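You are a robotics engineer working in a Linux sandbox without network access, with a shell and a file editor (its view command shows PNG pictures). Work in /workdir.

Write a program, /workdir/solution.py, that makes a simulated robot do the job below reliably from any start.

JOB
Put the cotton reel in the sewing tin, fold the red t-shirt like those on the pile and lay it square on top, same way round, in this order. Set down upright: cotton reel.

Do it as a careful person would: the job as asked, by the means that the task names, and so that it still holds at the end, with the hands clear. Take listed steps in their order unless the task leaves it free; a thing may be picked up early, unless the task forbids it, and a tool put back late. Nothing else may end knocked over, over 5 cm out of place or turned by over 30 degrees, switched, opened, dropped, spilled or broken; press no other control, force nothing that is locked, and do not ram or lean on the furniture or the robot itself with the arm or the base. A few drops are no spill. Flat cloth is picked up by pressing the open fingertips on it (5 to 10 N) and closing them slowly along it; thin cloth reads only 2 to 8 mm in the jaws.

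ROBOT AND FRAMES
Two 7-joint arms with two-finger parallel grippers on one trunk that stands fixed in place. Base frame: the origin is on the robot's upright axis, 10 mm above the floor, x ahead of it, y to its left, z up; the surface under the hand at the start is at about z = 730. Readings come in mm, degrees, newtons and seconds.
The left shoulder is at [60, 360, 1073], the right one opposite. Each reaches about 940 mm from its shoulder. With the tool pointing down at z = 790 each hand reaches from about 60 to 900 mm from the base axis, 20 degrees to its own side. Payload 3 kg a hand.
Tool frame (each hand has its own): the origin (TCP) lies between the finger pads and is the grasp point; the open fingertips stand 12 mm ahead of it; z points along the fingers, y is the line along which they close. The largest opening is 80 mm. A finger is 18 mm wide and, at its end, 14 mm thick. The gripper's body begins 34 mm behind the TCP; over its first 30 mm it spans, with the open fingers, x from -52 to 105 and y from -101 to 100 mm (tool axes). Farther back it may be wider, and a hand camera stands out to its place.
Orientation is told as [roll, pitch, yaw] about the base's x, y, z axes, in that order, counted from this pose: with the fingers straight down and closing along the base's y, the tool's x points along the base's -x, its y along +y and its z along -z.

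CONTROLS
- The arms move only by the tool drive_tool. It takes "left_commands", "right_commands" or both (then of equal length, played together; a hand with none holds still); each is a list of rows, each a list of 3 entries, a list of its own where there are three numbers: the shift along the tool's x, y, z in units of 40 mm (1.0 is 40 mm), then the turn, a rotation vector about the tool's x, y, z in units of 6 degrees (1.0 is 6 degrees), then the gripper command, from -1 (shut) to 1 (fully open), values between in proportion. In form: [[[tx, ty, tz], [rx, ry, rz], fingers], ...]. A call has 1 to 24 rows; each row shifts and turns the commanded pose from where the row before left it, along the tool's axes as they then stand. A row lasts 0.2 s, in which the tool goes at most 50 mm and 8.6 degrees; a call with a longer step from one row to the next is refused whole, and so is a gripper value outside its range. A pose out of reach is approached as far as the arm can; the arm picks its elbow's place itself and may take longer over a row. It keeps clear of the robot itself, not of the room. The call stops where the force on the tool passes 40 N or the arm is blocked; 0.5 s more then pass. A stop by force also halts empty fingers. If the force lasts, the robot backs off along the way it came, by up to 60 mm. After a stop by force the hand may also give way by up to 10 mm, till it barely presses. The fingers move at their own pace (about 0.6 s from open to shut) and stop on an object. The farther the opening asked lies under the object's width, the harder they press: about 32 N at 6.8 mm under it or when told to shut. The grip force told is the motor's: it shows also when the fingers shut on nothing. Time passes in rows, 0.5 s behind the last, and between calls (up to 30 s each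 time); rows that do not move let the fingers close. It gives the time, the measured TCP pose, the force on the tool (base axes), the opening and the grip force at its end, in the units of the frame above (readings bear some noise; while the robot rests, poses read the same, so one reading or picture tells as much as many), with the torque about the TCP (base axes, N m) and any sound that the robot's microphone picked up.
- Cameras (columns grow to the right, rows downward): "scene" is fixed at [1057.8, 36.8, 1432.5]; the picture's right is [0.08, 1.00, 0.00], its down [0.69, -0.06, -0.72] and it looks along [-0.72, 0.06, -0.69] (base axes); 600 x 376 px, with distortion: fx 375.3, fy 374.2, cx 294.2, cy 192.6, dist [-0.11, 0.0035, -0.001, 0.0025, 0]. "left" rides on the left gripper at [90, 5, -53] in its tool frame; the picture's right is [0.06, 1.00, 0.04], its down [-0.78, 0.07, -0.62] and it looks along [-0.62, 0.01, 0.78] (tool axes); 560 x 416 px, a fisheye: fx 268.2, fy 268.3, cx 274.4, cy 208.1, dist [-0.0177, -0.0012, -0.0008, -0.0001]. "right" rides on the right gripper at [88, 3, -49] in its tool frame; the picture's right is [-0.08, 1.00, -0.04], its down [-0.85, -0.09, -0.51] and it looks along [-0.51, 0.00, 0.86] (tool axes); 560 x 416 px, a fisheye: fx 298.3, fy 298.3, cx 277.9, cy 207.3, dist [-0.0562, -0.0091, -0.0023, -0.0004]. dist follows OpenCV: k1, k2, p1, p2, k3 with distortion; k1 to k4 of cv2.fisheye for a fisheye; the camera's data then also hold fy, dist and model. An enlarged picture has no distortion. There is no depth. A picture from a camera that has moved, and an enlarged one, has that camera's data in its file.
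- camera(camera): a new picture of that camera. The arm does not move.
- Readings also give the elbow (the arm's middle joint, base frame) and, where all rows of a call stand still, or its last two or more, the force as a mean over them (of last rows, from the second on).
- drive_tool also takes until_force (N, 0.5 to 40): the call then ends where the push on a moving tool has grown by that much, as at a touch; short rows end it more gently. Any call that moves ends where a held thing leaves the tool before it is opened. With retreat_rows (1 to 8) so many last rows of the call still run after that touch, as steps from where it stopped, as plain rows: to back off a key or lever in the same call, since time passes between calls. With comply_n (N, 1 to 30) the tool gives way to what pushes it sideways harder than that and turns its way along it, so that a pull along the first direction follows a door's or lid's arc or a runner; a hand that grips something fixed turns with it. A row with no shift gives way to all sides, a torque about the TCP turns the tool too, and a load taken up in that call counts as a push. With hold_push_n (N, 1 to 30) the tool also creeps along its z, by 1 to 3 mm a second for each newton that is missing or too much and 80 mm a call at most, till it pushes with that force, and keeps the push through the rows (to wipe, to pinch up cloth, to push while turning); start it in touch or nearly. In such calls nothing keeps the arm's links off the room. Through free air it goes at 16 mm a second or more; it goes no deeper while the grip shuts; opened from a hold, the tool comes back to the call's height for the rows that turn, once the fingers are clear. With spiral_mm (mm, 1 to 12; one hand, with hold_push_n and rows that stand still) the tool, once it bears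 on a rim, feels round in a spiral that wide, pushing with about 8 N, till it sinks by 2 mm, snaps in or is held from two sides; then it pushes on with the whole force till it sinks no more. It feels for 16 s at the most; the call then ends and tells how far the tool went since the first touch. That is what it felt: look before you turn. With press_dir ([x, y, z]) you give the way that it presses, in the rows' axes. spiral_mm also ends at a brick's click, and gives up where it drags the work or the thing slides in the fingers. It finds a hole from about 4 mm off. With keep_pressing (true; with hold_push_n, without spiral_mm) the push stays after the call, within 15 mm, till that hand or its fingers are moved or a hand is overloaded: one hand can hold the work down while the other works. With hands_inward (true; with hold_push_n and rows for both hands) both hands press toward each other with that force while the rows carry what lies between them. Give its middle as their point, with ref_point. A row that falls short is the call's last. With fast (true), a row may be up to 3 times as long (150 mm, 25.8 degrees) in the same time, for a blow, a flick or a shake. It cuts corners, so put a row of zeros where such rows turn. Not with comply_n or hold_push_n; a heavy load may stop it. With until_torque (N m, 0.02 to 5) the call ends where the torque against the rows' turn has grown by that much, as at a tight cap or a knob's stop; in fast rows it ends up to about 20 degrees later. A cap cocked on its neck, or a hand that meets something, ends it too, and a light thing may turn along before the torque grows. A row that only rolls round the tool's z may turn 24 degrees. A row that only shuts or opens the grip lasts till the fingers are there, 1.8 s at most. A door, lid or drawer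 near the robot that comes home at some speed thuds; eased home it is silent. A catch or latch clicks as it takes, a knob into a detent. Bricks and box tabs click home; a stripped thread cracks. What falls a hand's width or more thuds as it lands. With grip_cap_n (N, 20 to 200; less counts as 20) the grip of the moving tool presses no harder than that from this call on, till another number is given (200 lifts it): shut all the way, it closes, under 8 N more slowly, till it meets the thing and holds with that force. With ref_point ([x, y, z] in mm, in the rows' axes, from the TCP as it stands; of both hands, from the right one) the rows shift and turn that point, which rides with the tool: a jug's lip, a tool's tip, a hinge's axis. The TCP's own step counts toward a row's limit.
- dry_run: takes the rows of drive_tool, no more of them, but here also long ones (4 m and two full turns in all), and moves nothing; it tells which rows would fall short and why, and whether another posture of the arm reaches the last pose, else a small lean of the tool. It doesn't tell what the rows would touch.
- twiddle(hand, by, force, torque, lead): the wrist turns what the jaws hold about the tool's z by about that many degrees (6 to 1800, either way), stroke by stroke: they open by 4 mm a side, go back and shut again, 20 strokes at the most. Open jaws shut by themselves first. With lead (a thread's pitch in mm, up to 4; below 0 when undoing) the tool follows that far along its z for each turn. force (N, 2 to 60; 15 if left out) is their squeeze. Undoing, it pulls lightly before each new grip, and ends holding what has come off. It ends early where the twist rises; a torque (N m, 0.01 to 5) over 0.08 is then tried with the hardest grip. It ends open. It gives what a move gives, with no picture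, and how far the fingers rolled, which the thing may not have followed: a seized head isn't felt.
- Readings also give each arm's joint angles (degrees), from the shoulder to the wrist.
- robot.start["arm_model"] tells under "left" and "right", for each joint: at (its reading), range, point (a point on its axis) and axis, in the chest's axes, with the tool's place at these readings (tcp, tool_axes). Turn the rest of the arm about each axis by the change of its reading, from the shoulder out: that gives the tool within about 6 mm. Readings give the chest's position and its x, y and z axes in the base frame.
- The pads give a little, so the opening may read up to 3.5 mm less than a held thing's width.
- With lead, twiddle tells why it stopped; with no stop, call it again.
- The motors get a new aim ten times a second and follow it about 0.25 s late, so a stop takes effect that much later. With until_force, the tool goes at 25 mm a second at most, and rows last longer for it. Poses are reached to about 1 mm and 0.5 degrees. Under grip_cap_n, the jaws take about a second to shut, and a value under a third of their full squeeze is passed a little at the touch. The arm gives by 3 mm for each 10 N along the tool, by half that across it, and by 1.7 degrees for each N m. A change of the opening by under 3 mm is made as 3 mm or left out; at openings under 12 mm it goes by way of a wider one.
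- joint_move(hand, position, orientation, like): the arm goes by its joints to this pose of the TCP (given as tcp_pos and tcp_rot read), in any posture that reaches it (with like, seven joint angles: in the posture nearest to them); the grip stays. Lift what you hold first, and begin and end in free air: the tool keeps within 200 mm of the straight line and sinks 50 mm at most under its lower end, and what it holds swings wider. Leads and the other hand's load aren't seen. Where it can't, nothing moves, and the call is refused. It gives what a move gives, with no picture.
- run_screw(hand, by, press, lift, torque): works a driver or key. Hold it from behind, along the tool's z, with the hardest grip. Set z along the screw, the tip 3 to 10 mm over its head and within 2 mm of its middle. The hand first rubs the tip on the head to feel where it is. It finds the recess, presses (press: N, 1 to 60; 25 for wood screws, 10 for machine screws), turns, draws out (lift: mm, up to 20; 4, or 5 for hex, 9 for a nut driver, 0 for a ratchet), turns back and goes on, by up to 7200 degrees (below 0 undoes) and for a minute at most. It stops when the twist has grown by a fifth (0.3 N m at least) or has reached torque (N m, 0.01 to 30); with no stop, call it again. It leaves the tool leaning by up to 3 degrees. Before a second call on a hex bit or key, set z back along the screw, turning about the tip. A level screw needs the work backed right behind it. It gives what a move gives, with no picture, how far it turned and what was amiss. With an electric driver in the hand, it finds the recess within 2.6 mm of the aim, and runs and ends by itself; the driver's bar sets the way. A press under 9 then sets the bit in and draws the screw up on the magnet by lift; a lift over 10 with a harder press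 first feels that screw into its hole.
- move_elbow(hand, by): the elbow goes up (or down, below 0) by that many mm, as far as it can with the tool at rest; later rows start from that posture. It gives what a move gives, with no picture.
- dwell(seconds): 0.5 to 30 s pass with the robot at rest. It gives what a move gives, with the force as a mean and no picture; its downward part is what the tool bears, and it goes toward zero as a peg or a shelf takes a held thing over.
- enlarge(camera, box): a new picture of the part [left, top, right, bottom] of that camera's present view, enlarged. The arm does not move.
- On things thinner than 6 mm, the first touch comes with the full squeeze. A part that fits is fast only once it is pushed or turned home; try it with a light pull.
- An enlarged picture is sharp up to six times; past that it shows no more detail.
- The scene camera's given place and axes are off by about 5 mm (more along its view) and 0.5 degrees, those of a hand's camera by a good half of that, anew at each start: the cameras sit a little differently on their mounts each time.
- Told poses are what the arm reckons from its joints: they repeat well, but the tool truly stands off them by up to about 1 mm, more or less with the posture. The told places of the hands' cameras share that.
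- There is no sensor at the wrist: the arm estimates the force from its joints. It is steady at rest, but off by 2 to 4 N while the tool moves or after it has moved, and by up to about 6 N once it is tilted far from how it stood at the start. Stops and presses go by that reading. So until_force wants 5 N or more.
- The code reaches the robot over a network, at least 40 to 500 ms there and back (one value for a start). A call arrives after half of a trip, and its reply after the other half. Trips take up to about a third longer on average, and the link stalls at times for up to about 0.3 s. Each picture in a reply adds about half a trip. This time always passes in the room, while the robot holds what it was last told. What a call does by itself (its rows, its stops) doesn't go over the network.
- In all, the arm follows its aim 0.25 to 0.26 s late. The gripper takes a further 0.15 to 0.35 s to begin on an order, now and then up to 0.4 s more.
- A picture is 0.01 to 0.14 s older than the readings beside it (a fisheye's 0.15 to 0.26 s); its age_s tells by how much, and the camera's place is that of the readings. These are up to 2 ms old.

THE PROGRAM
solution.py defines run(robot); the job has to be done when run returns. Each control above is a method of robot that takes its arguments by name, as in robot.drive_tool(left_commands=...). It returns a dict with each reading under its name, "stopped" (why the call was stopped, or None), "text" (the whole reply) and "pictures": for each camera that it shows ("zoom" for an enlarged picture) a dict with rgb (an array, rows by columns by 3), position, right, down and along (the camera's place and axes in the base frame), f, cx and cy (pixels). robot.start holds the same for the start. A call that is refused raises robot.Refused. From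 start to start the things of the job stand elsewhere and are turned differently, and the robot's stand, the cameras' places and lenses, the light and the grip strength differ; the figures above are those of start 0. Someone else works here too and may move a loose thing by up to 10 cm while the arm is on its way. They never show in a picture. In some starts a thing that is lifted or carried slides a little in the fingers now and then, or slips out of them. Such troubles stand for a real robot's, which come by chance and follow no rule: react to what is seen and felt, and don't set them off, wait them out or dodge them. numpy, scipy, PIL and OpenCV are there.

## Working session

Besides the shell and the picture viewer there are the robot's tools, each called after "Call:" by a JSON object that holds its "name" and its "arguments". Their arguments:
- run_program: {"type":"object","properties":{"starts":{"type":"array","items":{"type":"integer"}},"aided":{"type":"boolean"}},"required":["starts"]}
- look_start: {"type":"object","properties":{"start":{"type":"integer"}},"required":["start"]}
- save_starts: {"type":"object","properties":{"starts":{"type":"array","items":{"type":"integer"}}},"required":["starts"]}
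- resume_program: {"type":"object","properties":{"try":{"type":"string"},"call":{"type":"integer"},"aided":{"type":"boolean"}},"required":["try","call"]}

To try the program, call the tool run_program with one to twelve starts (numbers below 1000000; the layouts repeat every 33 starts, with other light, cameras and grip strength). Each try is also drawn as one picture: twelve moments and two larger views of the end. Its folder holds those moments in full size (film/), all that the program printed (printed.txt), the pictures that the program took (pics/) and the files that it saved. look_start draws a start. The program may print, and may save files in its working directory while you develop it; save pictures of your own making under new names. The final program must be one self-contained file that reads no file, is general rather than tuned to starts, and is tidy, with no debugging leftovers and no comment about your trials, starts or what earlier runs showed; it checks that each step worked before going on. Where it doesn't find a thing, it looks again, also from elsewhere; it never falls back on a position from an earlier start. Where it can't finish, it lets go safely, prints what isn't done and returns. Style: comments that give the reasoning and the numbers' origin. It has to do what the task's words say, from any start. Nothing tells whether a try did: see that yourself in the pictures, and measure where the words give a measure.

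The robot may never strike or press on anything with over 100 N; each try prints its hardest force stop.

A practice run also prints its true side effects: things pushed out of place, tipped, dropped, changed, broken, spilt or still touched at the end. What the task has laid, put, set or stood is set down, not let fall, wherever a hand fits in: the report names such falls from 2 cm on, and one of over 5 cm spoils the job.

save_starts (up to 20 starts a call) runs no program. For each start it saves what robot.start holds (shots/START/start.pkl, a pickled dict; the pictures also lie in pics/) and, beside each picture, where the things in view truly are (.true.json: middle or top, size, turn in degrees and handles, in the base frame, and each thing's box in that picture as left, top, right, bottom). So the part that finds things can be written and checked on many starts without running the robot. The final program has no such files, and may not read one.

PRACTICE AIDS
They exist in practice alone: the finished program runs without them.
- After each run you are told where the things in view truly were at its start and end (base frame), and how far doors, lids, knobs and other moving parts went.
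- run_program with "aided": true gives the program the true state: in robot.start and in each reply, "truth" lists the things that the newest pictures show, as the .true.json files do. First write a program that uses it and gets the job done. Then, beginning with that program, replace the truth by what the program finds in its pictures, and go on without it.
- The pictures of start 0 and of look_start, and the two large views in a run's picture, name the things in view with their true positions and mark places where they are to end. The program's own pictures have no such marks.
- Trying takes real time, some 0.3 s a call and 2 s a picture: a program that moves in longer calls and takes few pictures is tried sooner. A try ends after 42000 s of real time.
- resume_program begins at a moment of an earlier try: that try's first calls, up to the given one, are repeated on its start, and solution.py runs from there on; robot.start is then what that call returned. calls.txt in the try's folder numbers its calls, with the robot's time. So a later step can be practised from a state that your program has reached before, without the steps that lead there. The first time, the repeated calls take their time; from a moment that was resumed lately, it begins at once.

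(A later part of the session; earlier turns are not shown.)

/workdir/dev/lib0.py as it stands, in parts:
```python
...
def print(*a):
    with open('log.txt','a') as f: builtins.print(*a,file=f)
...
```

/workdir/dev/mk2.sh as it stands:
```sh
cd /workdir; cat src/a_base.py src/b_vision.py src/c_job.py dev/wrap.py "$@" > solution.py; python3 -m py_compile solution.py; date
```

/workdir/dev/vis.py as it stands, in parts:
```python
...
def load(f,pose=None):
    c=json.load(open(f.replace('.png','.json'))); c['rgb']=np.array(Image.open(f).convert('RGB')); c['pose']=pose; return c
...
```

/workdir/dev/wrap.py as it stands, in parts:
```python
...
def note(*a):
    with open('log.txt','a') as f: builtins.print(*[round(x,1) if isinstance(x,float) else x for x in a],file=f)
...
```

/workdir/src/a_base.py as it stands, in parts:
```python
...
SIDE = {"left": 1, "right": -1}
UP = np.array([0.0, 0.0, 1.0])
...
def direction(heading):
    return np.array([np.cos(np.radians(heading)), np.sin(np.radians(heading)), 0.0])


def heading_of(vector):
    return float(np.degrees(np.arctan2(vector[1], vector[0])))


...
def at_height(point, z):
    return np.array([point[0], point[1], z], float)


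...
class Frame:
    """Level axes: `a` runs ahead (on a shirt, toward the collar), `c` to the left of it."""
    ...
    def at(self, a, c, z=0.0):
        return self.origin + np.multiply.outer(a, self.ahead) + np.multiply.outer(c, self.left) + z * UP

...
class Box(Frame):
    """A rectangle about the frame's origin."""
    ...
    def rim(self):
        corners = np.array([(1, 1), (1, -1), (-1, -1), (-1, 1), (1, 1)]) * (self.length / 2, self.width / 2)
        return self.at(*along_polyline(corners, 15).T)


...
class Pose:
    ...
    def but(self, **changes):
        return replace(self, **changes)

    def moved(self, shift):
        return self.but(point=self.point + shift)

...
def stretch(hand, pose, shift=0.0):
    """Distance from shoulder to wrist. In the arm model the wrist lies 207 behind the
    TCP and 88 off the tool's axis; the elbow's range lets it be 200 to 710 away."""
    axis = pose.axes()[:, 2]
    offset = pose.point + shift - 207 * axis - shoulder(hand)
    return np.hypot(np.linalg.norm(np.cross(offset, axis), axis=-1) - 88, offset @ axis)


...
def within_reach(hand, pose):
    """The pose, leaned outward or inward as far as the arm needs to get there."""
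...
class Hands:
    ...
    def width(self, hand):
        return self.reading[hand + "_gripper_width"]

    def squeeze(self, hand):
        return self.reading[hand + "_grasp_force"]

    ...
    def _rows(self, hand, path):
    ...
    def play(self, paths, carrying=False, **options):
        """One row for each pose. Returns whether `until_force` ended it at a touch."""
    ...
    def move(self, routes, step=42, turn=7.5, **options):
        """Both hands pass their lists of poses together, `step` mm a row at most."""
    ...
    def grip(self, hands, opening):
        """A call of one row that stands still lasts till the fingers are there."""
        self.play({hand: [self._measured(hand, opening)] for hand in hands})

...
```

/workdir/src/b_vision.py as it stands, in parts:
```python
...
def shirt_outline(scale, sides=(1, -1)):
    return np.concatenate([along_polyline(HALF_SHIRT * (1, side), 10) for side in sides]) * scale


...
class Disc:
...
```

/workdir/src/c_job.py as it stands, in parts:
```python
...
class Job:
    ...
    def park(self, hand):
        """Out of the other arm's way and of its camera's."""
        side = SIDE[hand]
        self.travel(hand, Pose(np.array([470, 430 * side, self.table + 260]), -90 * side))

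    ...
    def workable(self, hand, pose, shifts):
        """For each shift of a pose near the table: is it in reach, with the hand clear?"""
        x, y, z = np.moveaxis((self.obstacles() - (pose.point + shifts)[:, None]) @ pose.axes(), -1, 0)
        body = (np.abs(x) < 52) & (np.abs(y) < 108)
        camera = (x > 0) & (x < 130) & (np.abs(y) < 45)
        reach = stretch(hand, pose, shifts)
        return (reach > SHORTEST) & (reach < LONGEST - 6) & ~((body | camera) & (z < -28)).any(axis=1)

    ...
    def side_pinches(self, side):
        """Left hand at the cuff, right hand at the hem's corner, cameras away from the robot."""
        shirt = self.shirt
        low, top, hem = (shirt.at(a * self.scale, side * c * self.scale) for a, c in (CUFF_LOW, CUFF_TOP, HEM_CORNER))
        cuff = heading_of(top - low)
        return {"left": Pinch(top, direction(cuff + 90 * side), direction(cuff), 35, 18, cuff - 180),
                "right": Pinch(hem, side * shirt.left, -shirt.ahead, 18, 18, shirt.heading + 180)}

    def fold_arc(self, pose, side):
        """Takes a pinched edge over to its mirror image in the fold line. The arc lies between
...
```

Call:
{"name": "run_program", "arguments": {"starts": [0,1,2,3], "aided": true}}

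```text
start 0: the program ran to its end; ended at 65 s after 39 calls; force stops 1, the hardest at 56 N; side effects: none; picture: runs/020_start0/film.png
truly, at the start (base frame, mm): cotton reel middle [302.0, 78.0, 756.0], turned 178.0 degrees; sewing tin top [670.0, -136.0, 735.0], turned -11.0 degrees; red t-shirt middle [649.0, 250.0, 733.0], its own corners (two of the hem, then the upper outer ends) [[392.0, 64.0, 732.0], [387.0, 428.0, 733.0], [772.0, 527.0, 733.0], [781.0, -22.0, 733.0]], the middle of its top edge [873.0, 254.0, 732.0], 100% lying open; sewing tin middle [670.0, -136.0, 757.0], turned -11.0 degrees; folded red t-shirt middle [434.0, -210.0, 782.0], turned -91.0 degrees; folded red t-shirt middle [432.0, -209.0, 761.0], turned -90.0 degrees; folded red t-shirt middle [437.0, -217.0, 741.0], turned -93.0 degrees
truly, at the end (base frame, mm): cotton reel middle [669.0, -138.0, 760.0], turned 178.0 degrees; sewing tin top [670.0, -136.0, 735.0], turned -11.0 degrees; red t-shirt middle [649.0, 250.0, 733.0], its own corners (two of the hem, then the upper outer ends) [[393.0, 64.0, 732.0], [387.0, 428.0, 734.0], [772.0, 527.0, 733.0], [781.0, -22.0, 733.0]], the middle of its top edge [873.0, 254.0, 732.0], 100% lying open; folded red t-shirt middle [434.0, -210.0, 782.0], turned -91.0 degrees; folded red t-shirt middle [432.0, -209.0, 761.0], turned -90.0 degrees; folded red t-shirt middle [437.0, -217.0, 741.0], turned -92.0 degrees; sewing tin middle [670.0, -136.0, 757.0], turned -11.0 degrees

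start 1: the program ran to its end; ended at 260 s after 111 calls; force stops 1, the hardest at 51 N; side effects: none; picture: runs/020_start1/film.png
truly, at the start (base frame, mm): cotton reel middle [342.0, -21.0, 769.0], turned 152.0 degrees; sewing tin top [673.0, -219.0, 749.0], turned -19.0 degrees; red t-shirt middle [579.0, 242.0, 747.0], its own corners (two of the hem, then the upper outer ends) [[337.0, 36.0, 747.0], [303.0, 399.0, 748.0], [680.0, 527.0, 748.0], [730.0, -20.0, 748.0]], the middle of its top edge [802.0, 262.0, 747.0], 100% lying open; folded red t-shirt middle [440.0, -224.0, 797.0], turned -80.0 degrees; folded red t-shirt middle [441.0, -219.0, 776.0], turned -79.0 degrees; sewing tin middle [673.0, -219.0, 770.0], turned -19.0 degrees; folded red t-shirt middle [449.0, -226.0, 755.0], turned -82.0 degrees
truly, at the end (base frame, mm): cotton reel middle [672.0, -219.0, 773.0], turned 152.0 degrees; sewing tin top [673.0, -219.0, 749.0], turned -19.0 degrees; red t-shirt middle [371.0, 117.0, 758.0], its own corners (two of the hem, then the upper outer ends) [[219.0, 56.0, 748.0], [214.0, 154.0, 753.0], [399.0, 198.0, 754.0], [401.0, 95.0, 750.0]], the middle of its top edge [276.0, 105.0, 753.0], 31% lying open; folded red t-shirt middle [440.0, -224.0, 797.0], turned -80.0 degrees; folded red t-shirt middle [441.0, -219.0, 776.0], turned -79.0 degrees; folded red t-shirt middle [449.0, -226.0, 755.0], turned -82.0 degrees; sewing tin middle [673.0, -219.0, 770.0], turned -19.0 degrees

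start 2: the program ran to its end; ended at 105 s after 55 calls; force stops 0; side effects: none; picture: runs/020_start2/film.png
truly, at the start (base frame, mm): cotton reel middle [467.0, -39.0, 757.0], turned 13.0 degrees; sewing tin top [766.0, -201.0, 738.0], turned 34.0 degrees; red t-shirt middle [571.0, 245.0, 737.0], its own corners (two of the hem, then the upper outer ends) [[368.0, 1.0, 736.0], [272.0, 352.0, 737.0], [621.0, 543.0, 737.0], [766.0, 14.0, 737.0]], the middle of its top edge [787.0, 304.0, 736.0], 100% lying open; folded red t-shirt middle [491.0, -264.0, 786.0], turned -76.0 degrees; folded red t-shirt middle [491.0, -259.0, 765.0], turned -74.0 degrees; folded red t-shirt middle [500.0, -265.0, 745.0], turned -77.0 degrees; sewing tin middle [766.0, -201.0, 757.0], turned 34.0 degrees
truly, at the end (base frame, mm): cotton reel middle [769.0, -202.0, 760.0], turned 13.0 degrees; sewing tin top [766.0, -201.0, 738.0], turned 34.0 degrees; red t-shirt middle [559.0, 274.0, 739.0], its own corners (two of the hem, then the upper outer ends) [[327.0, 155.0, 748.0], [273.0, 347.0, 738.0], [623.0, 537.0, 737.0], [673.0, 326.0, 747.0]], the middle of its top edge [783.0, 295.0, 736.0], 78% lying open

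start 3: the program ran to its end; ended at 71 s after 39 calls; force stops 1, the hardest at 43 N; side effects: none; picture: runs/020_start3/film.png
truly, at the start (base frame, mm): cotton reel middle [422.0, 16.0, 772.0], turned 18.0 degrees; sewing tin top [813.0, -153.0, 754.0], turned 2.0 degrees; red t-shirt middle [687.0, 284.0, 752.0], its own corners (two of the hem, then the upper outer ends) [[399.0, 152.0, 751.0], [465.0, 511.0, 752.0], [862.0, 531.0, 752.0], [763.0, -8.0, 752.0]], the middle of its top edge [908.0, 244.0, 751.0], 100% lying open; folded red t-shirt middle [425.0, -160.0, 802.0], turned -105.0 degrees; sewing tin middle [813.0, -153.0, 774.0], turned 2.0 degrees; folded red t-shirt middle [422.0, -160.0, 781.0], turned -104.0 degrees; folded red t-shirt middle [426.0, -169.0, 760.0], turned -107.0 degrees
truly, at the end (base frame, mm): cotton reel middle [814.0, -158.0, 776.0], turned 18.0 degrees; sewing tin top [813.0, -153.0, 754.0], turned 2.0 degrees; red t-shirt middle [688.0, 284.0, 752.0], its own corners (two of the hem, then the upper outer ends) [[400.0, 152.0, 751.0], [465.0, 510.0, 754.0], [862.0, 531.0, 753.0], [763.0, -8.0, 753.0]], the middle of its top edge [908.0, 244.0, 751.0], 100% lying open; folded red t-shirt middle [425.0, -160.0, 802.0], turned -105.0 degrees; folded red t-shirt middle [422.0, -160.0, 781.0], turned -104.0 degrees; folded red t-shirt middle [426.0, -169.0, 760.0], turned -107.0 degrees
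```

```bash
cd /workdir; for s in 0 1 2 3; do echo == $s; cat runs/020_start$s/log.txt; done
```

```text
== 0
#0-19 t36 take_stock 731.0 100.3 pile [ 431. -211.  789.] h-2.4 224x201 tin [ 670. -136.  779.] 128.9
#19-36 t58 stow_reel
#36-39 t65 see_shirt [387. 251. 731.] 0.6
     own [[4, -187, 1], [1, 177, 3], [387, 272, 2], [391, -277, 2]] neck [486, -2, 1] cor [[387, 272], [1, 177], [4, -187], [391, -277]] top 7
w_reel(); job.fold_sides(); job.fold_in_half(); job.lay_on_pile(); snap(job,job.pile.origin)
                                       ~~~~~~~~~~~~~~^^
  File "solution.py", line 809, in fold_sides
    self.fold_side(-1, (1, -1))
    ~~~~~~~~~~~~~~^^^^^^^^^^^^^
  File "solution.py", line 803, in fold_side
    self.bring_side_in_reach(side, open_sides)
    ~~~~~~~~~~~~~~~~~~~~~~~~^^^^^^^^^^^^^^^^^^
  File "solution.py", line 794, in bring_side_in_reach
    shift = self.least_shift(poses, pushing, cloth, [pinches["right"].corner])
  File "solution.py", line 562, in least_shift
    raise Trouble("there is no room to work on the t-shirt")
<run_path>.Trouble: there is no room to work on the t-shirt

real 67.8
== 1
#0-19 t43 take_stock 745.6 100.6 pile [ 438. -227.  803.] h8.4 231x209 tin [ 671. -222.  794.] 115.6
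#19-36 t71 stow_reel
#36-39 t78 see_shirt [318. 219. 746.] 5.5
     own [[1, -184, 1], [2, 180, 2], [390, 272, 2], [387, -278, 2]] neck [486, -4, 1] cor [[390, 272], [2, 180], [1, -184], [387, -278]] top 6
#43-46 t96 close_on l w3.1 g5 z13 r w3.8 g3 z14
#49-52 t112 see_shirt [316. 216. 746.] 6.7
     own [[4, -28, 18], [4, 181, 1], [391, 269, 1], [385, 53, 9]] neck [481, -1, 1] cor [[391, 269], [4, 181], [-1, -90], [477, -87]] top 32
#52-58 t128 slide [  0. -52.   0.]
#58-61 t136 see_shirt [315. 180. 746.] 5.7
     own [[3, -45, 18], [4, 182, 2], [391, 271, 1], [383, 47, 10]] neck [482, -7, 1] cor [[391, 271], [4, 182], [2, -107], [477, -92]] top 31
#61-67 t150 slide [  0. -22.   0.]
#67-70 t158 see_shirt [315. 160. 746.] 5.5
     own [[2, -48, 18], [4, 181, 2], [392, 270, 1], [383, 47, 10]] neck [482, -6, 1] cor [[392, 270], [4, 181], [3, -111], [477, -93]] top 31
#74-77 t177 close_on l w3.2 g5 z13 r w3.1 g7 z14
#80-83 t195 see_strip [554. 174. 750.] h4.7 480x207
     own [[-239, -42, 14], [-232, 32, 21], [150, -34, 16], [136, 33, 7]] neck [237, -3, -3] cor [[232, 92], [-244, 88], [-240, -104], [228, -98]] top 36
#83-88 t206 slide [-109.  -54.    0.]
#88-91 t210 see_strip [461. 124. 750.] h4.1 457x212
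     own [[-251, -46, -2], [-238, 54, 15], [137, -34, 13], [123, 35, 7]] neck [226, 1, -3] cor [[217, 96], [-239, 112], [-242, -106], [219, -93]] top 35
#95-98 t227 close_on l w0.0 g0 z14 r w2.2 g21 z15
#101-104 t239 close_on l w3.4 g21 z15
hem 478.4 -416.4
  #111 left h : row 4 (row 4: joint 6, 7 at its end (1 is at the shoulder); short by 9.0 mm and 7.0 degrees)
 viewing_pose(point, height, -90 * SIDE[hand] if yaw is None else yaw))
    ~~~~~~~~~~~^^^^^^^^^^^^^^^^^^^^^^^^^^^^^^^^^^^^^^^^^^^^^^^^^^^^^^^^^^^^^^^^^^^^^^^^^^^^^
  File "solution.py", line 497, in travel
    self.hands.go(hand, *high, within_reach(hand, pose))
    ~~~~~~~~~~~~~^^^^^^^^^^^^^^^^^^^^^^^^^^^^^^^^^^^^^^^
  File "solution.py", line 233, in go
    return self.move({hand: poses}, **options)
           ~~~~~~~~~^^^^^^^^^^^^^^^^^^^^^^^^^^
  File "solution.py", line 230, in move
    return self.play(paths, **options)
           ~~~~~~~~~^^^^^^^^^^^^^^^^^^
  File "solution.py", line 213, in play
    raise Trouble("a pose was out of reach")
<run_path>.Trouble: a pose was out of reach

real 716.7
== 2
#0-19 t36 take_stock 735.2 100.1 pile [ 494. -263.  796.] h12.9 229x206 tin [ 771. -200.  783.] 127.9
#19-36 t58 stow_reel
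#36-39 t65 see_shirt [321. 180. 735.] 15.1
     own [[-1, -185, 2], [-2, 179, 3], [383, 272, 3], [385, -276, 3]] neck [482, -2, 1] cor [[383, 272], [-2, 179], [-1, -185], [385, -276]] top 7
#43-46 t80 close_on l w3.0 g3 z14 r w3.0 g8 z13
#49-52 t94 see_shirt [321. 174. 735.] 15.3
     own [[1, -20, 13], [0, 179, 3], [387, 270, 2], [380, 53, 12]] neck [478, -6, 1] cor [[387, 270], [0, 179], [-7, -78], [469, -102]] top 27
  #55 right  n: row 21 (row 21: the arm would meet the other arm; short by 41.0 mm and 5.0 degrees)
^^^^^^^^^^^^^^^^^^^^^
  File "solution.py", line 712, in pinch
    self.travel(hand, pinch.pose().moved(65 * UP))
    ~~~~~~~~~~~^^^^^^^^^^^^^^^^^^^^^^^^^^^^^^^^^^^
  File "solution.py", line 497, in travel
    self.hands.go(hand, *high, within_reach(hand, pose))
    ~~~~~~~~~~~~~^^^^^^^^^^^^^^^^^^^^^^^^^^^^^^^^^^^^^^^
  File "solution.py", line 233, in go
    return self.move({hand: poses}, **options)
           ~~~~~~~~~^^^^^^^^^^^^^^^^^^^^^^^^^^
  File "solution.py", line 230, in move
    return self.play(paths, **options)
           ~~~~~~~~~^^^^^^^^^^^^^^^^^^
  File "solution.py", line 213, in play
    raise Trouble("a pose was out of reach")
<run_path>.Trouble: a pose was out of reach

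real 183.1
== 3
#0-19 t39 take_stock 750.3 99.7 pile [ 425. -162.  808.] h-17.2 226x203 tin [ 814. -155.  798.] 111.7
#19-36 t64 stow_reel
#36-39 t71 see_shirt [429. 334. 750.] -10.6
     own [[5, -184, 1], [3, 180, 4], [389, 274, 3], [391, -274, 3]] neck [487, 0, 1] cor [[389, 274], [3, 180], [5, -184], [391, -274]] top 7
w_reel(); job.fold_sides(); job.fold_in_half(); job.lay_on_pile(); snap(job,job.pile.origin)
                                       ~~~~~~~~~~~~~~^^
  File "solution.py", line 809, in fold_sides
    self.fold_side(-1, (1, -1))
    ~~~~~~~~~~~~~~^^^^^^^^^^^^^
  File "solution.py", line 803, in fold_side
    self.bring_side_in_reach(side, open_sides)
    ~~~~~~~~~~~~~~~~~~~~~~~~^^^^^^^^^^^^^^^^^^
  File "solution.py", line 794, in bring_side_in_reach
    shift = self.least_shift(poses, pushing, cloth, [pinches["right"].corner])
  File "solution.py", line 562, in least_shift
    raise Trouble("there is no room to work on the t-shirt")
<run_path>.Trouble: there is no room to work on the t-shirt

real 74.7
```

View /workdir/runs/020_start1/film.png

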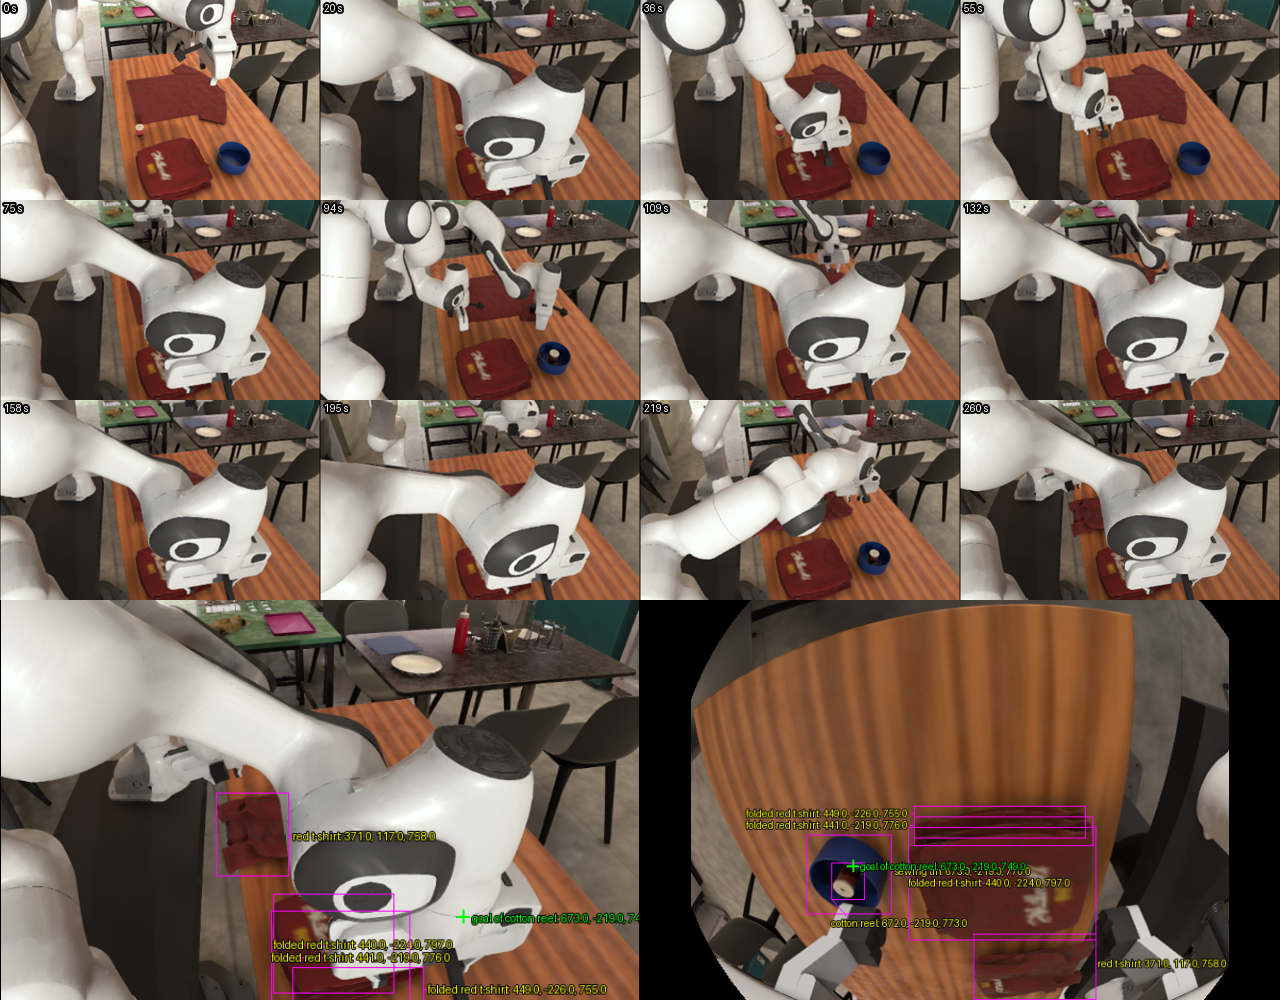

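```bash
cd /workdir && ls runs/020_start1/pics | grep png | tr '\n' ' '; cat runs/020_start1/calls.txt | sed -n 1,40p | tr '\n' ';'; cat dev/mont.py; cat runs/020_start1/printed.txt | head -20
```

```text
000_left.png 000_right.png 000_scene.png 004_left.png 011_left.png 015_right.png 022_right.png 025_right.png 027_right.png 031_right.png 033_right.png 039_right.png 046_right.png 050_left.png 053_left.png 056_right.png 068_left.png 080_left.png 092_left.png 094_left.png 097_right.png 108_left.png 117_left.png 119_left.png 122_right.png 129_left.png 134_left.png 1 3.9 s drive_tool;2 8.0 s drive_tool;3 8.3 s camera;4 12.2 s drive_tool;5 15.1 s drive_tool;6 17.2 s drive_tool;7 20.4 s drive_tool;8 20.8 s camera;9 24.4 s drive_tool;10 27.4 s drive_tool;11 27.7 s camera;12 30.5 s drive_tool;13 31.9 s drive_tool;14 35.6 s drive_tool;15 37.0 s drive_tool;16 39.2 s drive_tool;17 39.5 s camera;18 42.6 s drive_tool;19 43.0 s camera;20 46.3 s drive_tool;21 46.7 s camera;22 49.4 s drive_tool;23 50.5 s drive_tool;24 50.9 s camera;25 52.4 s drive_tool;26 52.8 s camera;27 54.5 s drive_tool;28 56.7 s drive_tool;29 60.3 s drive_tool;30 60.7 s camera;31 62.8 s drive_tool;32 65.2 s drive_tool;33 66.7 s drive_tool;34 68.2 s drive_tool;35 71.1 s drive_tool;36 71.4 s camera;37 74.8 s drive_tool;38 77.8 s drive_tool;39 78.2 s camera;40 83.3 s drive_tool;import sys,glob,os
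from PIL import Image,ImageDraw
out,cols,w=sys.argv[1],int(sys.argv[2]),int(sys.argv[3]); fs=sys.argv[4:]
ims=[Image.open(f).convert('RGB') for f in fs]
ims=[i.resize((w,int(i.height*w/i.width)),Image.LANCZOS) for i in ims]
h=max(i.height for i in ims)
W=Image.new('RGB',(w*cols,h*((len(ims)+cols-1)//cols)))
for k,i in enumerate(ims):
    ImageDraw.Draw(i).text((3,3),fs[k].replace('runs/','').replace('pics/',''),fill=(0,255,255)); W.paste(i,(w*(k%cols),h*(k//cols)))
W.save(out)
```

```bash
cd /workdir && P=runs/020_start1/pics; python3 dev/mont.py /tmp/m.png 3 500 $P/050_left.png $P/053_left.png $P/068_left.png $P/092_left.png $P/108_left.png $P/117_left.png $P/119_left.png $P/129_left.png $P/134_left.png
```

```text
(no output)
```

View /tmp/m.png

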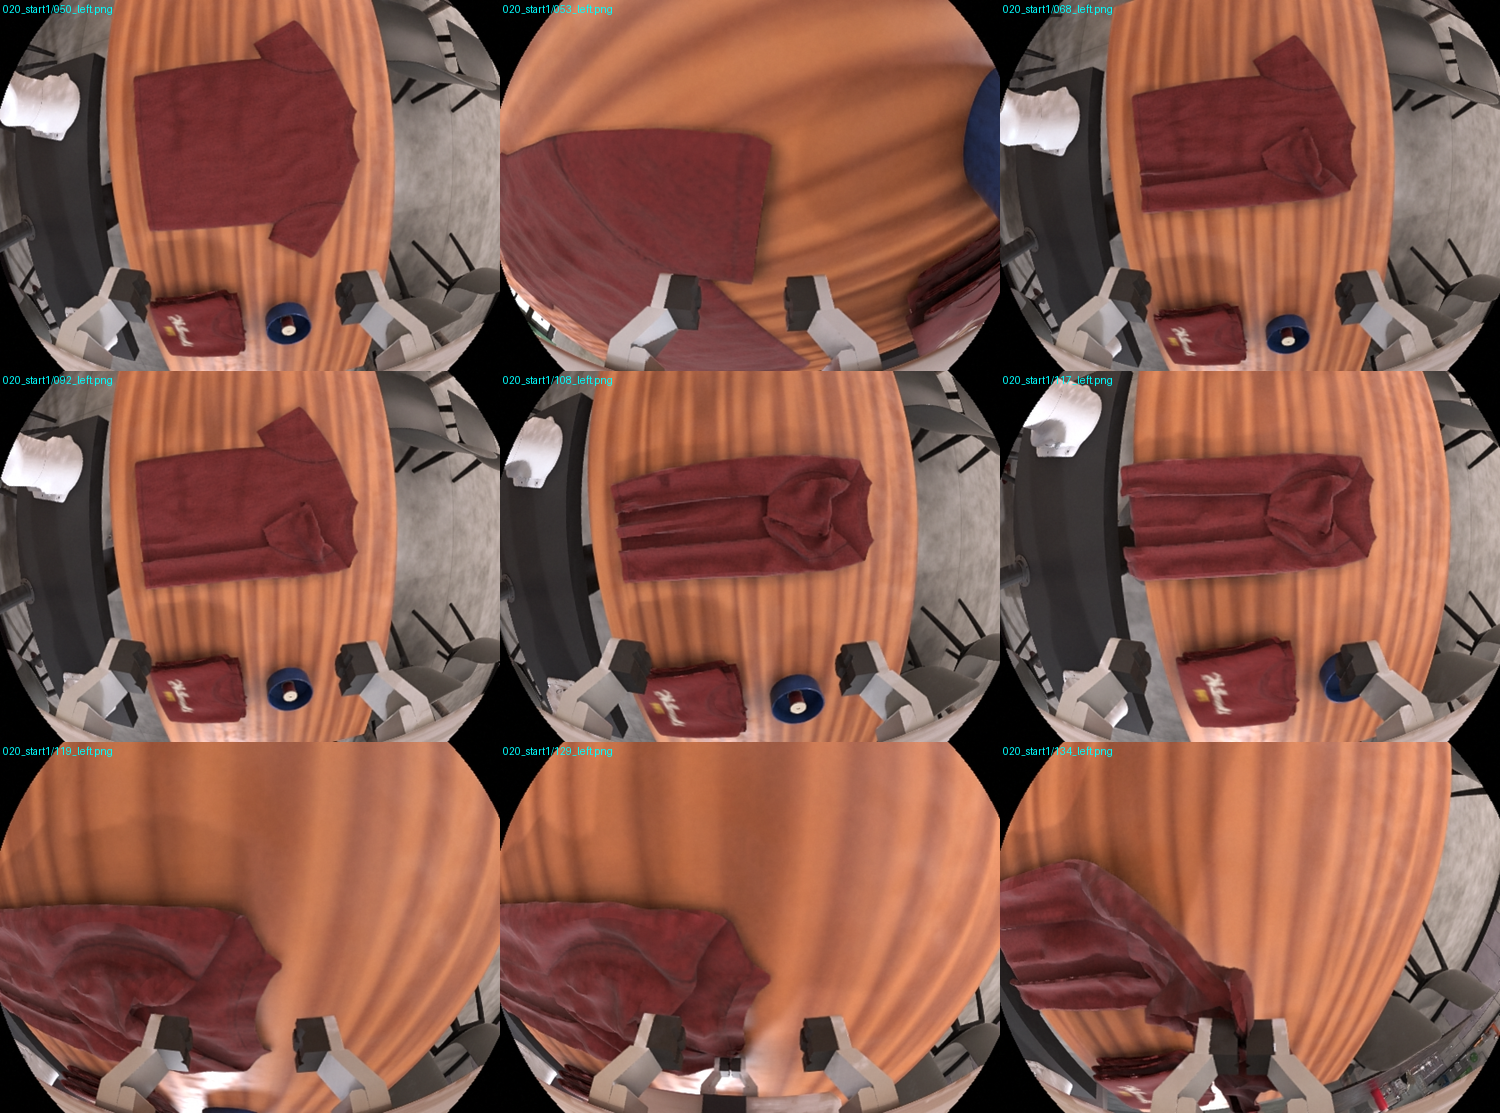

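```bash
cd /workdir && cat dev/vis.py; ls dev; cat > dev/plan.py <<'E'
import sys,json,glob,pickle
src=''.join(open('/workdir/src/'+f).read() for f in ('a_base.py','b_vision.py','c_job.py'))
exec(compile(src,'src','exec'))
np.set_printoptions(suppress=True,precision=0,linewidth=200)
def truth(n):
    T={}
    for f in glob.glob(f'/workdir/shots/{n}/pics/*.true.json'):
        d=json.load(open(f)); d=d if isinstance(d,list) else d.get('things',d)
        for t in d:
            k=t['name']+('_top' if 'top' in t else '')
            if k.startswith('folded') and k in T and T[k]['centre'][2]>t['centre'][2]+8: continue
            T[k]=t
    return T
class R: pass
def job_for(n):
    r=R(); r.start=pickle.load(open(f'/workdir/shots/{n}/start.pkl','rb')); j=Job(r); T=truth(n)
    s=T['red t-shirt']; o=np.array(s['own_corners'],float); neck=np.array(s['neck'],float)
    j.table=neck[2]-1
    h=heading_of(o[1]-o[0])-90 if abs(np.linalg.norm(o[1]-o[0])-364)<12 else heading_of(o[2]-o[3])-90
    j.shirt=Frame(at_height(neck-486*direction(h),j.table),h)
    p=T['folded red t-shirt']; j.pile=Box(at_height(p['centre'],j.table+60),p[[k for k in p if 'turn' in k or 'yaw' in k][0]]+88.5,227,205)
    t=T['sewing tin']; j.tin=Disc(at_height(t['centre'],j.table+48),t['size'][0],1,None)
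    lying=[j.shirt.at(*shirt_outline(1).T),j.pile.rim(),[j.tin.middle]]
    j.ground=cv2.convexHull(np.concatenate(lying)[:,:2].astype(np.float32))
    return j
if __name__=='__main__':
  for n in range(33):
    try: j=job_for(n)
    except KeyError as e: print(n,'missing',e); continue
    out=[]
    for side in (-1,1):
        P=j.side_pinches(side)
        for hand,p in P.items():
            for pose in (p.pose(),j.fold_arc(p.pose(),side)[-1]):
                out.append('%s%3.0f%s'%(hand[0],stretch(hand,pose),' ' if j.workable(hand,pose,np.zeros((1,3)))[0] else '!'))
        out.append('|')
    print(n,j.shirt.origin[:2],'%3.0f'%j.shirt.heading,*out)
E
python3 dev/plan.py
```

```text
import json,glob,pickle,time,sys
exec(open('/workdir/src/a_base.py').read()+open('/workdir/src/b_vision.py').read())
from PIL import Image
def load(f,pose=None):
    c=json.load(open(f.replace('.png','.json'))); c['rgb']=np.array(Image.open(f).convert('RGB')); c['pose']=pose; return c
def dataset():
    for i in range(200):
        try: s=pickle.load(open(f'/workdir/shots/{i}/start.pkl','rb'))
        except OSError: continue
        T={}
        for c in ('scene','left','right'):
            for t in json.load(open(f'/workdir/shots/{i}/pics/000_{c}.true.json'))['things']:
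                if 'top' not in t: T[t['name']]=t
        for h in SIDE: yield f'{i}{h[0]}',dict(s['pictures'][h],pose=Pose(np.array(s[h+'_tcp_pos']),0)),T
    for d in sorted(glob.glob('/workdir/runs/017_start*')):
        T=pickle.load(open(d+'/truth.pkl','rb')); fs=sorted(glob.glob(d+'/pics/*right.png')); n=d.split('start')[1]
        r=T['cotton reel']; top=at_height(r['centre'],r['foot_top_z'][1])
        yield n+'SL',load(d+'/pics/002_left.png',Pose(np.array([600,250,1220.]),0,80,-22*direction(0))),T
        yield n+'SR',load(fs[1],Pose(np.array([560,-200,1170.]),0,80,-22*direction(0))),T
        yield n+'C',load(fs[3],Pose(top+50*UP,0)),T
        t=at_height(T['sewing tin']['centre'],top[2]+5)
        yield n+'T',load(fs[6],Pose(t+100*UP,0,50)),dict(T,**{'cotton reel':dict(r,centre=t,foot_top_z=[r['foot_top_z'][0],t[2]])})
e1.py
e10.py
e11.py
e12.py
e13.py
e2.py
e3.py
e4.py
e5.py
e6.py
e7.py
e8.py
e9.py
f1.py
last.sh
lib0.py
m_all.py
mk.sh
mk2.sh
mont.py
off.py
starts.py
vis.py
wrap.py
0 [387. 247.]   1 l698! l603  r471  r666  | l614  l644  r789! r596  |
1 [318. 217.]   5 l655  l522  r414  r606  | l523  l586  r730! r536  |
2 [318. 176.]  15 l674  l495  r412  r568  | l476  l591  r680  r509  |
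3 [430. 332.] -10 l672! l661  r536  r759! | l699! l647  r890! r679  |
4 [288. 181.]  12 l647! l475  r388  r562  | l461  l565  r680  r498  |
5 [398. 237.]   8 l718! l598  r488  r660  | l598  l656  r775! r596  |
6 [353. 313.]   3 l642  l570  r508  r710! | l594  l594  r835! r637  |
7 [423. 216.]  -5 l736! l649  r455  r655  | l659  l686  r780! r582  |
8 [331. 209.]  -0 l668  l549  r405  r607  | l554  l605  r733! r535  |
9 [328. 220.]  13 l664  l514  r446  r613  | l507  l590  r728! r551  |
10 [453. 233.] -11 l744! l688  r478  r688  | l709! l705! r816! r613  |
11 [379. 200.]  -7 l706! l611  r411  r620  | l621  l652  r749! r546  |
12 [363.  49.]   3 l790! l596  r332  r485  | l561  l706! r599  r428  |
13 [258. 300.]  16 l567  l451  r474  r662  | l468  l500  r782! r592  |
14 [445. 270.]   7 l746! l649  r540  r711! | l655  l693  r825! r647  |
15 [337. 149.]  -4 l709! l575  r358  r558  | l570  l642  r686  r488  |
16 [276. 347.]   8 l564  l497  r507  r715! | l529  l514  r841! r640  |
17 [390. 212.]  -8 l707! l622  r424  r636  | l636  l657  r764! r560  |
18 [253. 311.]   4 l552! l469  r457  r673  | l497  l496  r803! r596  |
19 [448. 299.]  -2 l725! l670  r542  r740! | l693  l686  r864! r668  |
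20 [267. 237.]  10 l601! l461  r413  r606  | l465  l528  r730! r536  |
21 [345. 232.]  -3 l665  l568  r424  r634  | l581  l609  r762! r560  |
22 [314. 119.]   2 l709! l536  r335! r519  | l517  l629  r642  r453  |
23 [357. 139.]  -1 l730! l585  r368  r557  | l575  l660  r680  r489  |
24 [298. 211.]  14 l638  l478  r418  r591  | l471  l561  r708! r526  |
25 [355. 163.]   4 l713! l565  r393  r575  | l554  l642  r695! r508  |
26 [452. 290.] -11 l711! l683  r516  r734! | l715! l682  r864! r656  |
27 [362. 233.]  18 l686  l532  r485  r634  | l522  l612  r742! r576  |
28 [358. 242.]  -5 l668  l584  r434  r648  | l602  l617  r777! r572  |
29 [406. 197.]  -8 l729! l639  r425  r631  | l649  l678  r758! r557  |
30 [338. 252.]  -2 l652! l561  r441  r650  | l577  l597  r778! r576  |
31 [319. 207.]  12 l660! l505  r424  r596  | l497  l585  r713! r532  |
32 [335. 137.]  -1 l716! l566  r354  r545  | l555  l643  r671  r478  |
```

```bash
cd /workdir && grep -n "cwd\|START\b" dev/*.py | head -8; sed -n 1,60p dev/f1.py | cut -c1-220
```

```text
def reel(b):
    r=b.truth['cotton reel']; p=V(*r['centre'][:2],r['foot_top_z'][1]-10); t=V(*b.truth['sewing tin']['centre'][:2],p[2]+5)
    b.via({'right':[(p+UP*120,rpy(0,0,0),60),(p+UP*20,None,None),(p,None,None)]}); b.still({'right':[0]})
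    b.via({'right':[(p+UP*100,None,None),(t+UP*100,None,None),(t+UP*20,None,None),(t+UP*5,None,None),(t,None,None)]}); b.info('tin',['right']); b.still({'right':[46]}); b.go('right',t+UP*150)
    b.go('right',V(400,-150,b.Z+200))
def side_fold(b,F,sg,bite=22,hk=.85,tilt=25,half=107,pics=False,drag=0):
    sd=unit(sg*F.v*np.cos(.42)-F.u*np.sin(.42))
    along=unit(F.u*np.cos(.42)+sg*F.v*np.sin(.42))
    E={'right':F(18,sg*182),'left':F(388,sg*274)-along*35}
    D={'right':sg*F.v,'left':sd}
    pinch(b,{h:(E[h]-D[h]*bite,D[h],bite+15,jaw(D[h])) for h in E})
    P={h:b.pose(h) for h in E}
    if drag:
        b.via({h:[(P[h][0]+UP*30,None,None),(P[h][0]+UP*30+F.v*sg*(drag-8),None,None)] for h in E},step=15)
    paths={h:[] for h in E}; N=14
    for h in E:
        p,R=P[h]; a,c,z=F.loc(p); d=sg*c-half
        dy=2*((F.yaw+90-ang(D[h])+90)%180-90)
        for i in range(3 if drag else 1,N+1):
            t=i/N; th=np.pi*t
            x=.5*(np.cos(th)+1-2*t); hz=.5*(np.sin(th)+1-abs(1-2*t))
            paths[h].append((F(a,sg*(drag+half+d*x),z+hk*d*hz+14*t),rot(F.u,sg*tilt*t)@rot(UP,dy*t)@R,0))
    b.via(paths); b.info('end')
    b.via({h:[(None,None,36),(b.pose(h)[0]-sg*F.v*25+UP*8,None,None),(b.pose(h)[0]-sg*F.v*45+UP*50,None,None)] for h in E},step=20)
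def slide(b,g,moves,push=6,h0=30,step=15,turn=6):
    b.via({h:[(p+UP*80,R,80),(p+UP*h0,R,80)] for h,(p,R) in g.items()})
    b.still({h:[80]*6 for h in g},hold_push_n=push); b.info('pressed',g)
    b.via({h:[(b.pose(h)[0]+moves[h][0]*t,rot(UP,moves[h][1]*t)@b.pose(h)[1],80) for t in(.5,1)] for h in g},step=step,turn=turn,hold_push_n=push); b.info('slid',g)
def half_frame(b):
    oc=np.array(b.truth['red t-shirt']['own_corners']); d=oc[2]-oc[1]; y=np.radians(ang(d))-np.arctan2(92,387); u=V(np.cos(y),np.sin(y),0)
    o=oc[1]-182*V(-u[1],u[0],0); o[2]=b.Z; return Frame(o,u)
def strip_frame(b):
    s=b.truth['red t-shirt']; C=np.array(s['corners']); n=np.array(s['neck']); C=C[np.argsort(-np.linalg.norm(C-n,axis=1))]; o=C[:2].mean(0); o[2]=b.Z
    return Frame(o,n-o)
def half_fold(b,F,mode='u',bite=25,back=0,c0=75,L=474,hk=.7,tilt=0):
    S={'right':-1,'left':1}
    if mode=='u': g={h:(F(bite,s*c0),-F.u,bite+15,rpy(0,0,F.yaw-90*s)) for h,s in S.items()}
    elif mode=='v': g={h:(F(18,s*(107-bite)),s*F.v,bite+15,rpy(0,0,F.yaw)) for h,s in S.items()}
    else: g={'left':(F(bite,0),-F.u,bite+15,rpy(0,0,F.yaw-90))}
    pinch(b,g,h0=22)
    for h in g: b.cam(h)
    P={h:b.pose(h) for h in g}
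    if back: b.via({h:[(P[h][0]+UP*40,None,None),(P[h][0]+UP*40-F.u*(back-8),None,None)] for h in g},step=15)
    paths={h:[] for h in g}; N=20
    for h in g:
        p,R=P[h]; a,c,z=F.loc(p); d=L/2-(a-8 if mode!='v' else a)
        for i in range(2 if back else 1,N+1):
            t=i/N; th=np.pi*t
            x=.5*(np.cos(th)+1-2*t); hz=.5*(np.sin(th)+1-abs(1-2*t))
            paths[h].append((F(L/2-back-d*x,c,z+hk*d*hz+20*t),rot(F.v,tilt*t)@R,0))
    b.via({h:p[:10] for h,p in paths.items()}); b.info('mid'); zoom_at(b,F(240,0,60),330)
    b.via({h:p[10:] for h,p in paths.items()}); b.info('end'); zoom_at(b,F(300,0),250)
    b.via({h:[(None,None,36),(b.pose(h)[0]+(F.u if mode!='v' else S[h]*F.v)*20+UP*8,None,None),(b.pose(h)[0]+F.u*20+UP*50,None,None)] for h in g},step=20)
def packet_frame(b):
    s=b.truth['red t-shirt']; C=np.array(s['corners']); n=np.array(s['neck']); C=C[np.argsort(-np.linalg.norm(C-n,axis=1))]; o=C.mean(0); o[2]=b.Z
    return Frame(o,C[2:].mean(0)-C[:2].mean(0))
def pile_frame(b):
    t=b.truth['folded red t-shirt']; y=np.radians(t['yaw']+90)
    return Frame(V(*t['centre'][:2],t['foot_top_z'][1]),V(np.cos(y),np.sin(y),0))
def scoop(b,g,push=8,h0=28,n=14,hs=7.5,wmin=12,lean=None):
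```

```bash
cd /workdir && grep -n "b.k\b\|\.var\|which\|sid\|\.id" dev/e1[0-3].py dev/lib0.py | head -8 | cut -c1-200; cat dev/starts.py | head -20| cut -c1-200; python3 - <<'E'
import json
d=json.load(open('/workdir/shots/1/pics/000_scene.true.json'))
for t in d['things']:
    if 'shirt' in t['name']: print(t)
E
```

```text
dev/e11.py:20:    side_fold(b,F,-1); b.cam('scene'); F=half_frame(b); tell(b,F,'half')
STARTS= {(581.5, 327.6, 1059.7): 3, (474.3, 375.0, 989.8): 39, (518.3, 169.4, 1015.6): 23, (563.6, 307.1, 1003.1): 33, (554.9, 189.1, 1081.1): 8, (494.0, 265.1, 1035.8): 5, (549.4, 276.5, 1081.8): 17,
{'name': 'red t-shirt', 'centre': [579.0, 242.0, 747.0], 'corners': [[680.0, 527.0, 748.0], [303.0, 399.0, 748.0], [337.0, 36.0, 747.0], [730.0, -20.0, 748.0]], 'top_z': 752.0, 'own_corners': [[337.0, 36.0, 747.0], [303.0, 399.0, 748.0], [680.0, 527.0, 748.0], [730.0, -20.0, 748.0]], 'lies_open': 1.0, 'neck': [802.0, 262.0, 747.0], 'box': [237, 120, 426, 235]}
{'name': 'folded red t-shirt', 'centre': [440.0, -224.0, 797.0], 'size': [215.0, 244.0, 21.0], 'yaw': -80.0, 'tilt': 0, 'foot_top_z': [787.0, 807.0], 'box': [256, 258, 400, 369]}
{'name': 'folded red t-shirt', 'centre': [441.0, -219.0, 776.0], 'size': [215.0, 244.0, 21.0], 'yaw': -79.0, 'tilt': 0, 'foot_top_z': [764.0, 788.0], 'box': [254, 291, 396, 377]}
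{'name': 'folded red t-shirt', 'centre': [449.0, -226.0, 755.0], 'size': [215.0, 244.0, 21.0], 'yaw': -82.0, 'tilt': 0, 'foot_top_z': [743.0, 767.0], 'box': [273, 343, 397, 383]}
```

```bash
cd /workdir && ls runs/020_start1/film; python3 - <<'E'
from PIL import Image
import glob
fs=sorted(glob.glob('runs/020_start1/film/*'))
for f in fs[-3:]: print(f,Image.open(f).size)
E
cat dev/e13.py | cut -c1-260 | head -60
```

```text
00_0s.png
01_20s.png
02_36s.png
03_55s.png
04_75s.png
05_94s.png
06_109s.png
07_132s.png
08_158s.png
09_195s.png
10_219s.png
11_260s.png
runs/020_start1/film/09_195s.png (640, 400)
runs/020_start1/film/10_219s.png (640, 400)
runs/020_start1/film/11_260s.png (640, 400)
VAR=[dict(bite=22,w=37),dict(bite=22,w=37,tilt=4),dict(bite=30,w=45),dict(bite=26,w=34,sh=0),dict(bite=34,w=26),dict(bite=44,w=36),dict(bite=22,w=37,tilt=10),dict(bite=15,w=30,tilt=4)]
def trial(b,F,k,pics):
    v=VAR[k]; bite,w=v['bite'],v['w']; sh=v.get('sh',1)
    oc=np.array(b.truth['red t-shirt']['own_corners']); oc[:,2]=b.Z
    sd=unit(F.v*np.cos(.42)-F.u*np.sin(.42)); along=unit(F.u*np.cos(.42)+F.v*np.sin(.42))
    E={'right':oc[0]+F.u*np.random.uniform(12,30),'left':oc[2]-along*np.random.uniform(25,50)}; D={'right':-F.v,'left':sd}; I={'right':0,'left':2}
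    E0={'right':F(0,-182),'left':F(387,274)}
    b.via({h:[(E[h]+D[h]*(w/2-bite)+UP*z,rot(np.cross(UP,D[h]),v.get('tilt',0))@jaw(D[h]),w) for z in(45,19+v.get('tilt',0)*.4)] for h in E})
    n=int((w-8)/4.5); ws=list(np.linspace(w,8,n+1)[1:])+[0,0,0]; lag=[w]+ws
    paths={h:[(*b.pose(h),w)]*4+[(b.pose(h)[0]-D[h]*sh*(w-max(l,3))/2,b.pose(h)[1],x) for x,l in zip(ws,lag)] for h in E}
    b.play(paths,hold_push_n=7)
    r0=dict(b.last)
    if pics: b.cam('right')
    P={h:b.pose(h)[0] for h in E}
    b.via({h:[(P[h]+UP*50-D[h]*15,None,0)] for h in E},step=20); b.cam('right' if pics else 'left'); o2=np.array(b.truth['red t-shirt']['own_corners'])
    print('T',k,*['%s z%.1f w%.1f %.1f g%.0f corner %s'%(h[0],r0[h+'_tcp_pos'][2]-b.Z,r0[h+'_gripper_width'],b.last[h+'_gripper_width'],b.last[h+'_grasp_force'],[int((o2[I[h]]-b.pose(h)[0])@D[h]),int(o2[I[h]][2]-b.pose(h)[0][2])]) for h in E])
    back={h:P[h]+D[h]*(4+max(0,(E0[h]-oc[I[h]])@D[h]))+UP*8 for h in E}
    b.via({h:[(back[h],None,0)]+[(None,None,50)]*4+[(back[h]+D[h]*25,None,None),(back[h]+D[h]*45+UP*25,None,None)] for h in E},step=25); b.cam('left')
    o3=np.array(b.truth['red t-shirt']['own_corners']); print('  after',*[[int((o3[I[h]]-oc[I[h]])@D[h]),int(o3[I[h]][2]-b.Z)] for h in E])
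def run(robot):
    b=Bot(robot); t0=time.time(); n=start_no(robot); np.random.seed(n)
    b.Z=b.truth['cotton reel']['foot_top_z'][0]
    reel(b); F=true_frame(b)
    for i,k in enumerate(list(np.random.permutation(8))+list(np.random.permutation(8))): trial(b,F,k,i<8)
    print(time.time()-t0)
```

```bash
cd /workdir && cat > dev/m_k1.py <<'E'
@guarded
def run(job):
    H=job.hands; R=H.robot
    def rows(ws,**k): H.play({h:[H.pose[h].but(opening=w) for w in ws] for h in SIDE},**k)
    ramp=[34,34,34,29.6,25,21,16.4,12]
    V={'A':lambda:rows(ramp+[0,0,0]),
       'B':lambda:(rows(ramp),H.grip(SIDE,0)),
       'C':lambda:(rows(ramp+[0,0,0]),H.grip(SIDE,2),H.grip(SIDE,0)),
       'D':lambda:(rows(ramp+[8,4]),H.grip(SIDE,0)),
       'G':lambda:rows(ramp+[0,0,0],hold_push_n=7),
       'H':lambda:(rows(ramp,hold_push_n=7),rows([0],hold_push_n=7)),
       'I':lambda:(rows(ramp+[8,8],hold_push_n=7),H.grip(SIDE,0)),
       'F':lambda:rows(ramp+[0,0,0],grip_cap_n=40)}
    P0={h:H.pose[h].but(opening=34) for h in SIDE}
    for k,f in V.items():
        o=[]
        for i in range(6):
            H.move({h:[P0[h]] for h in SIDE}); H.grip(SIDE,34); f(); o+=['%.1f/%.0f'%(H.width(h),H.squeeze(h)) for h in SIDE]
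        note(k,*o)
    job.table=733; job.pile=Box(np.zeros(3),0,227,205)
    job.park('left'); job.park('right')
    for hd in (-10,16):
      for x in (200,240,280,320):
        o=[]
        for y in range(180,400,25):
            job.shirt=Frame(np.array([x,y,733.])-181*direction(hd+90),hd)
            P={h:p.pose() for h,p in job.side_pinches(1).items()}; A={h:job.fold_arc(P[h],1)[1::2] for h in P}
            hi={h:within_reach(h,P[h].moved(115*UP)) for h in P}; hv={h:P[h].moved(65*UP) for h in P}
            L=[hi['left'],hv['left'],hv['left'],hv['left'],hv['left'],P['left']]+A['left']
            Rr=[H.pose['right']]*2+[hv['right'].moved(np.array([30,-150,30])),hv['right'],hv['right'],P['right']]+A['right']
            t=R.r.dry_run(left_commands=H._rows('left',L),right_commands=H._rows('right',Rr))['text']
            f=re.findall(r'row (\d+): ([^;]*);',t)
            o.append('%d:'%y+','.join(a+('a' if 'other arm' in b else 'j' if 'joint' in b else 'r') for a,b in f[:3]))
        note(hd,x,*o)
    note(t)
E
bash dev/mk2.sh dev/m_k1.py
```

```text
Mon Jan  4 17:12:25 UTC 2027
```

Call:
{"name": "run_program", "arguments": {"starts": [0], "aided": true}}

```text
start 0: the program ran to its end; ended at 300 s after 254 calls; force stops 0; side effects: none; picture: runs/021_start0/film.png
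truly, at the start (base frame, mm): cotton reel middle [302.0, 78.0, 756.0], turned 178.0 degrees; sewing tin top [670.0, -136.0, 735.0], turned -11.0 degrees; red t-shirt middle [649.0, 250.0, 733.0], its own corners (two of the hem, then the upper outer ends) [[392.0, 64.0, 732.0], [387.0, 428.0, 733.0], [772.0, 527.0, 733.0], [781.0, -22.0, 733.0]], the middle of its top edge [873.0, 254.0, 732.0], 100% lying open; sewing tin middle [670.0, -136.0, 757.0], turned -11.0 degrees; folded red t-shirt middle [434.0, -210.0, 782.0], turned -91.0 degrees; folded red t-shirt middle [432.0, -209.0, 761.0], turned -90.0 degrees; folded red t-shirt middle [437.0, -217.0, 741.0], turned -93.0 degrees
truly, at the end (base frame, mm): cotton reel middle [302.0, 78.0, 756.0], turned 178.0 degrees; sewing tin top [670.0, -136.0, 735.0], turned -11.0 degrees; red t-shirt middle [649.0, 250.0, 733.0], its own corners (two of the hem, then the upper outer ends) [[392.0, 64.0, 732.0], [387.0, 428.0, 733.0], [772.0, 527.0, 733.0], [781.0, -22.0, 733.0]], the middle of its top edge [873.0, 254.0, 732.0], 100% lying open; folded red t-shirt middle [434.0, -210.0, 782.0], turned -91.0 degrees; folded red t-shirt middle [432.0, -209.0, 761.0], turned -90.0 degrees; folded red t-shirt middle [437.0, -217.0, 741.0], turned -93.0 degrees; sewing tin middle [670.0, -136.0, 757.0], turned -11.0 degrees
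```

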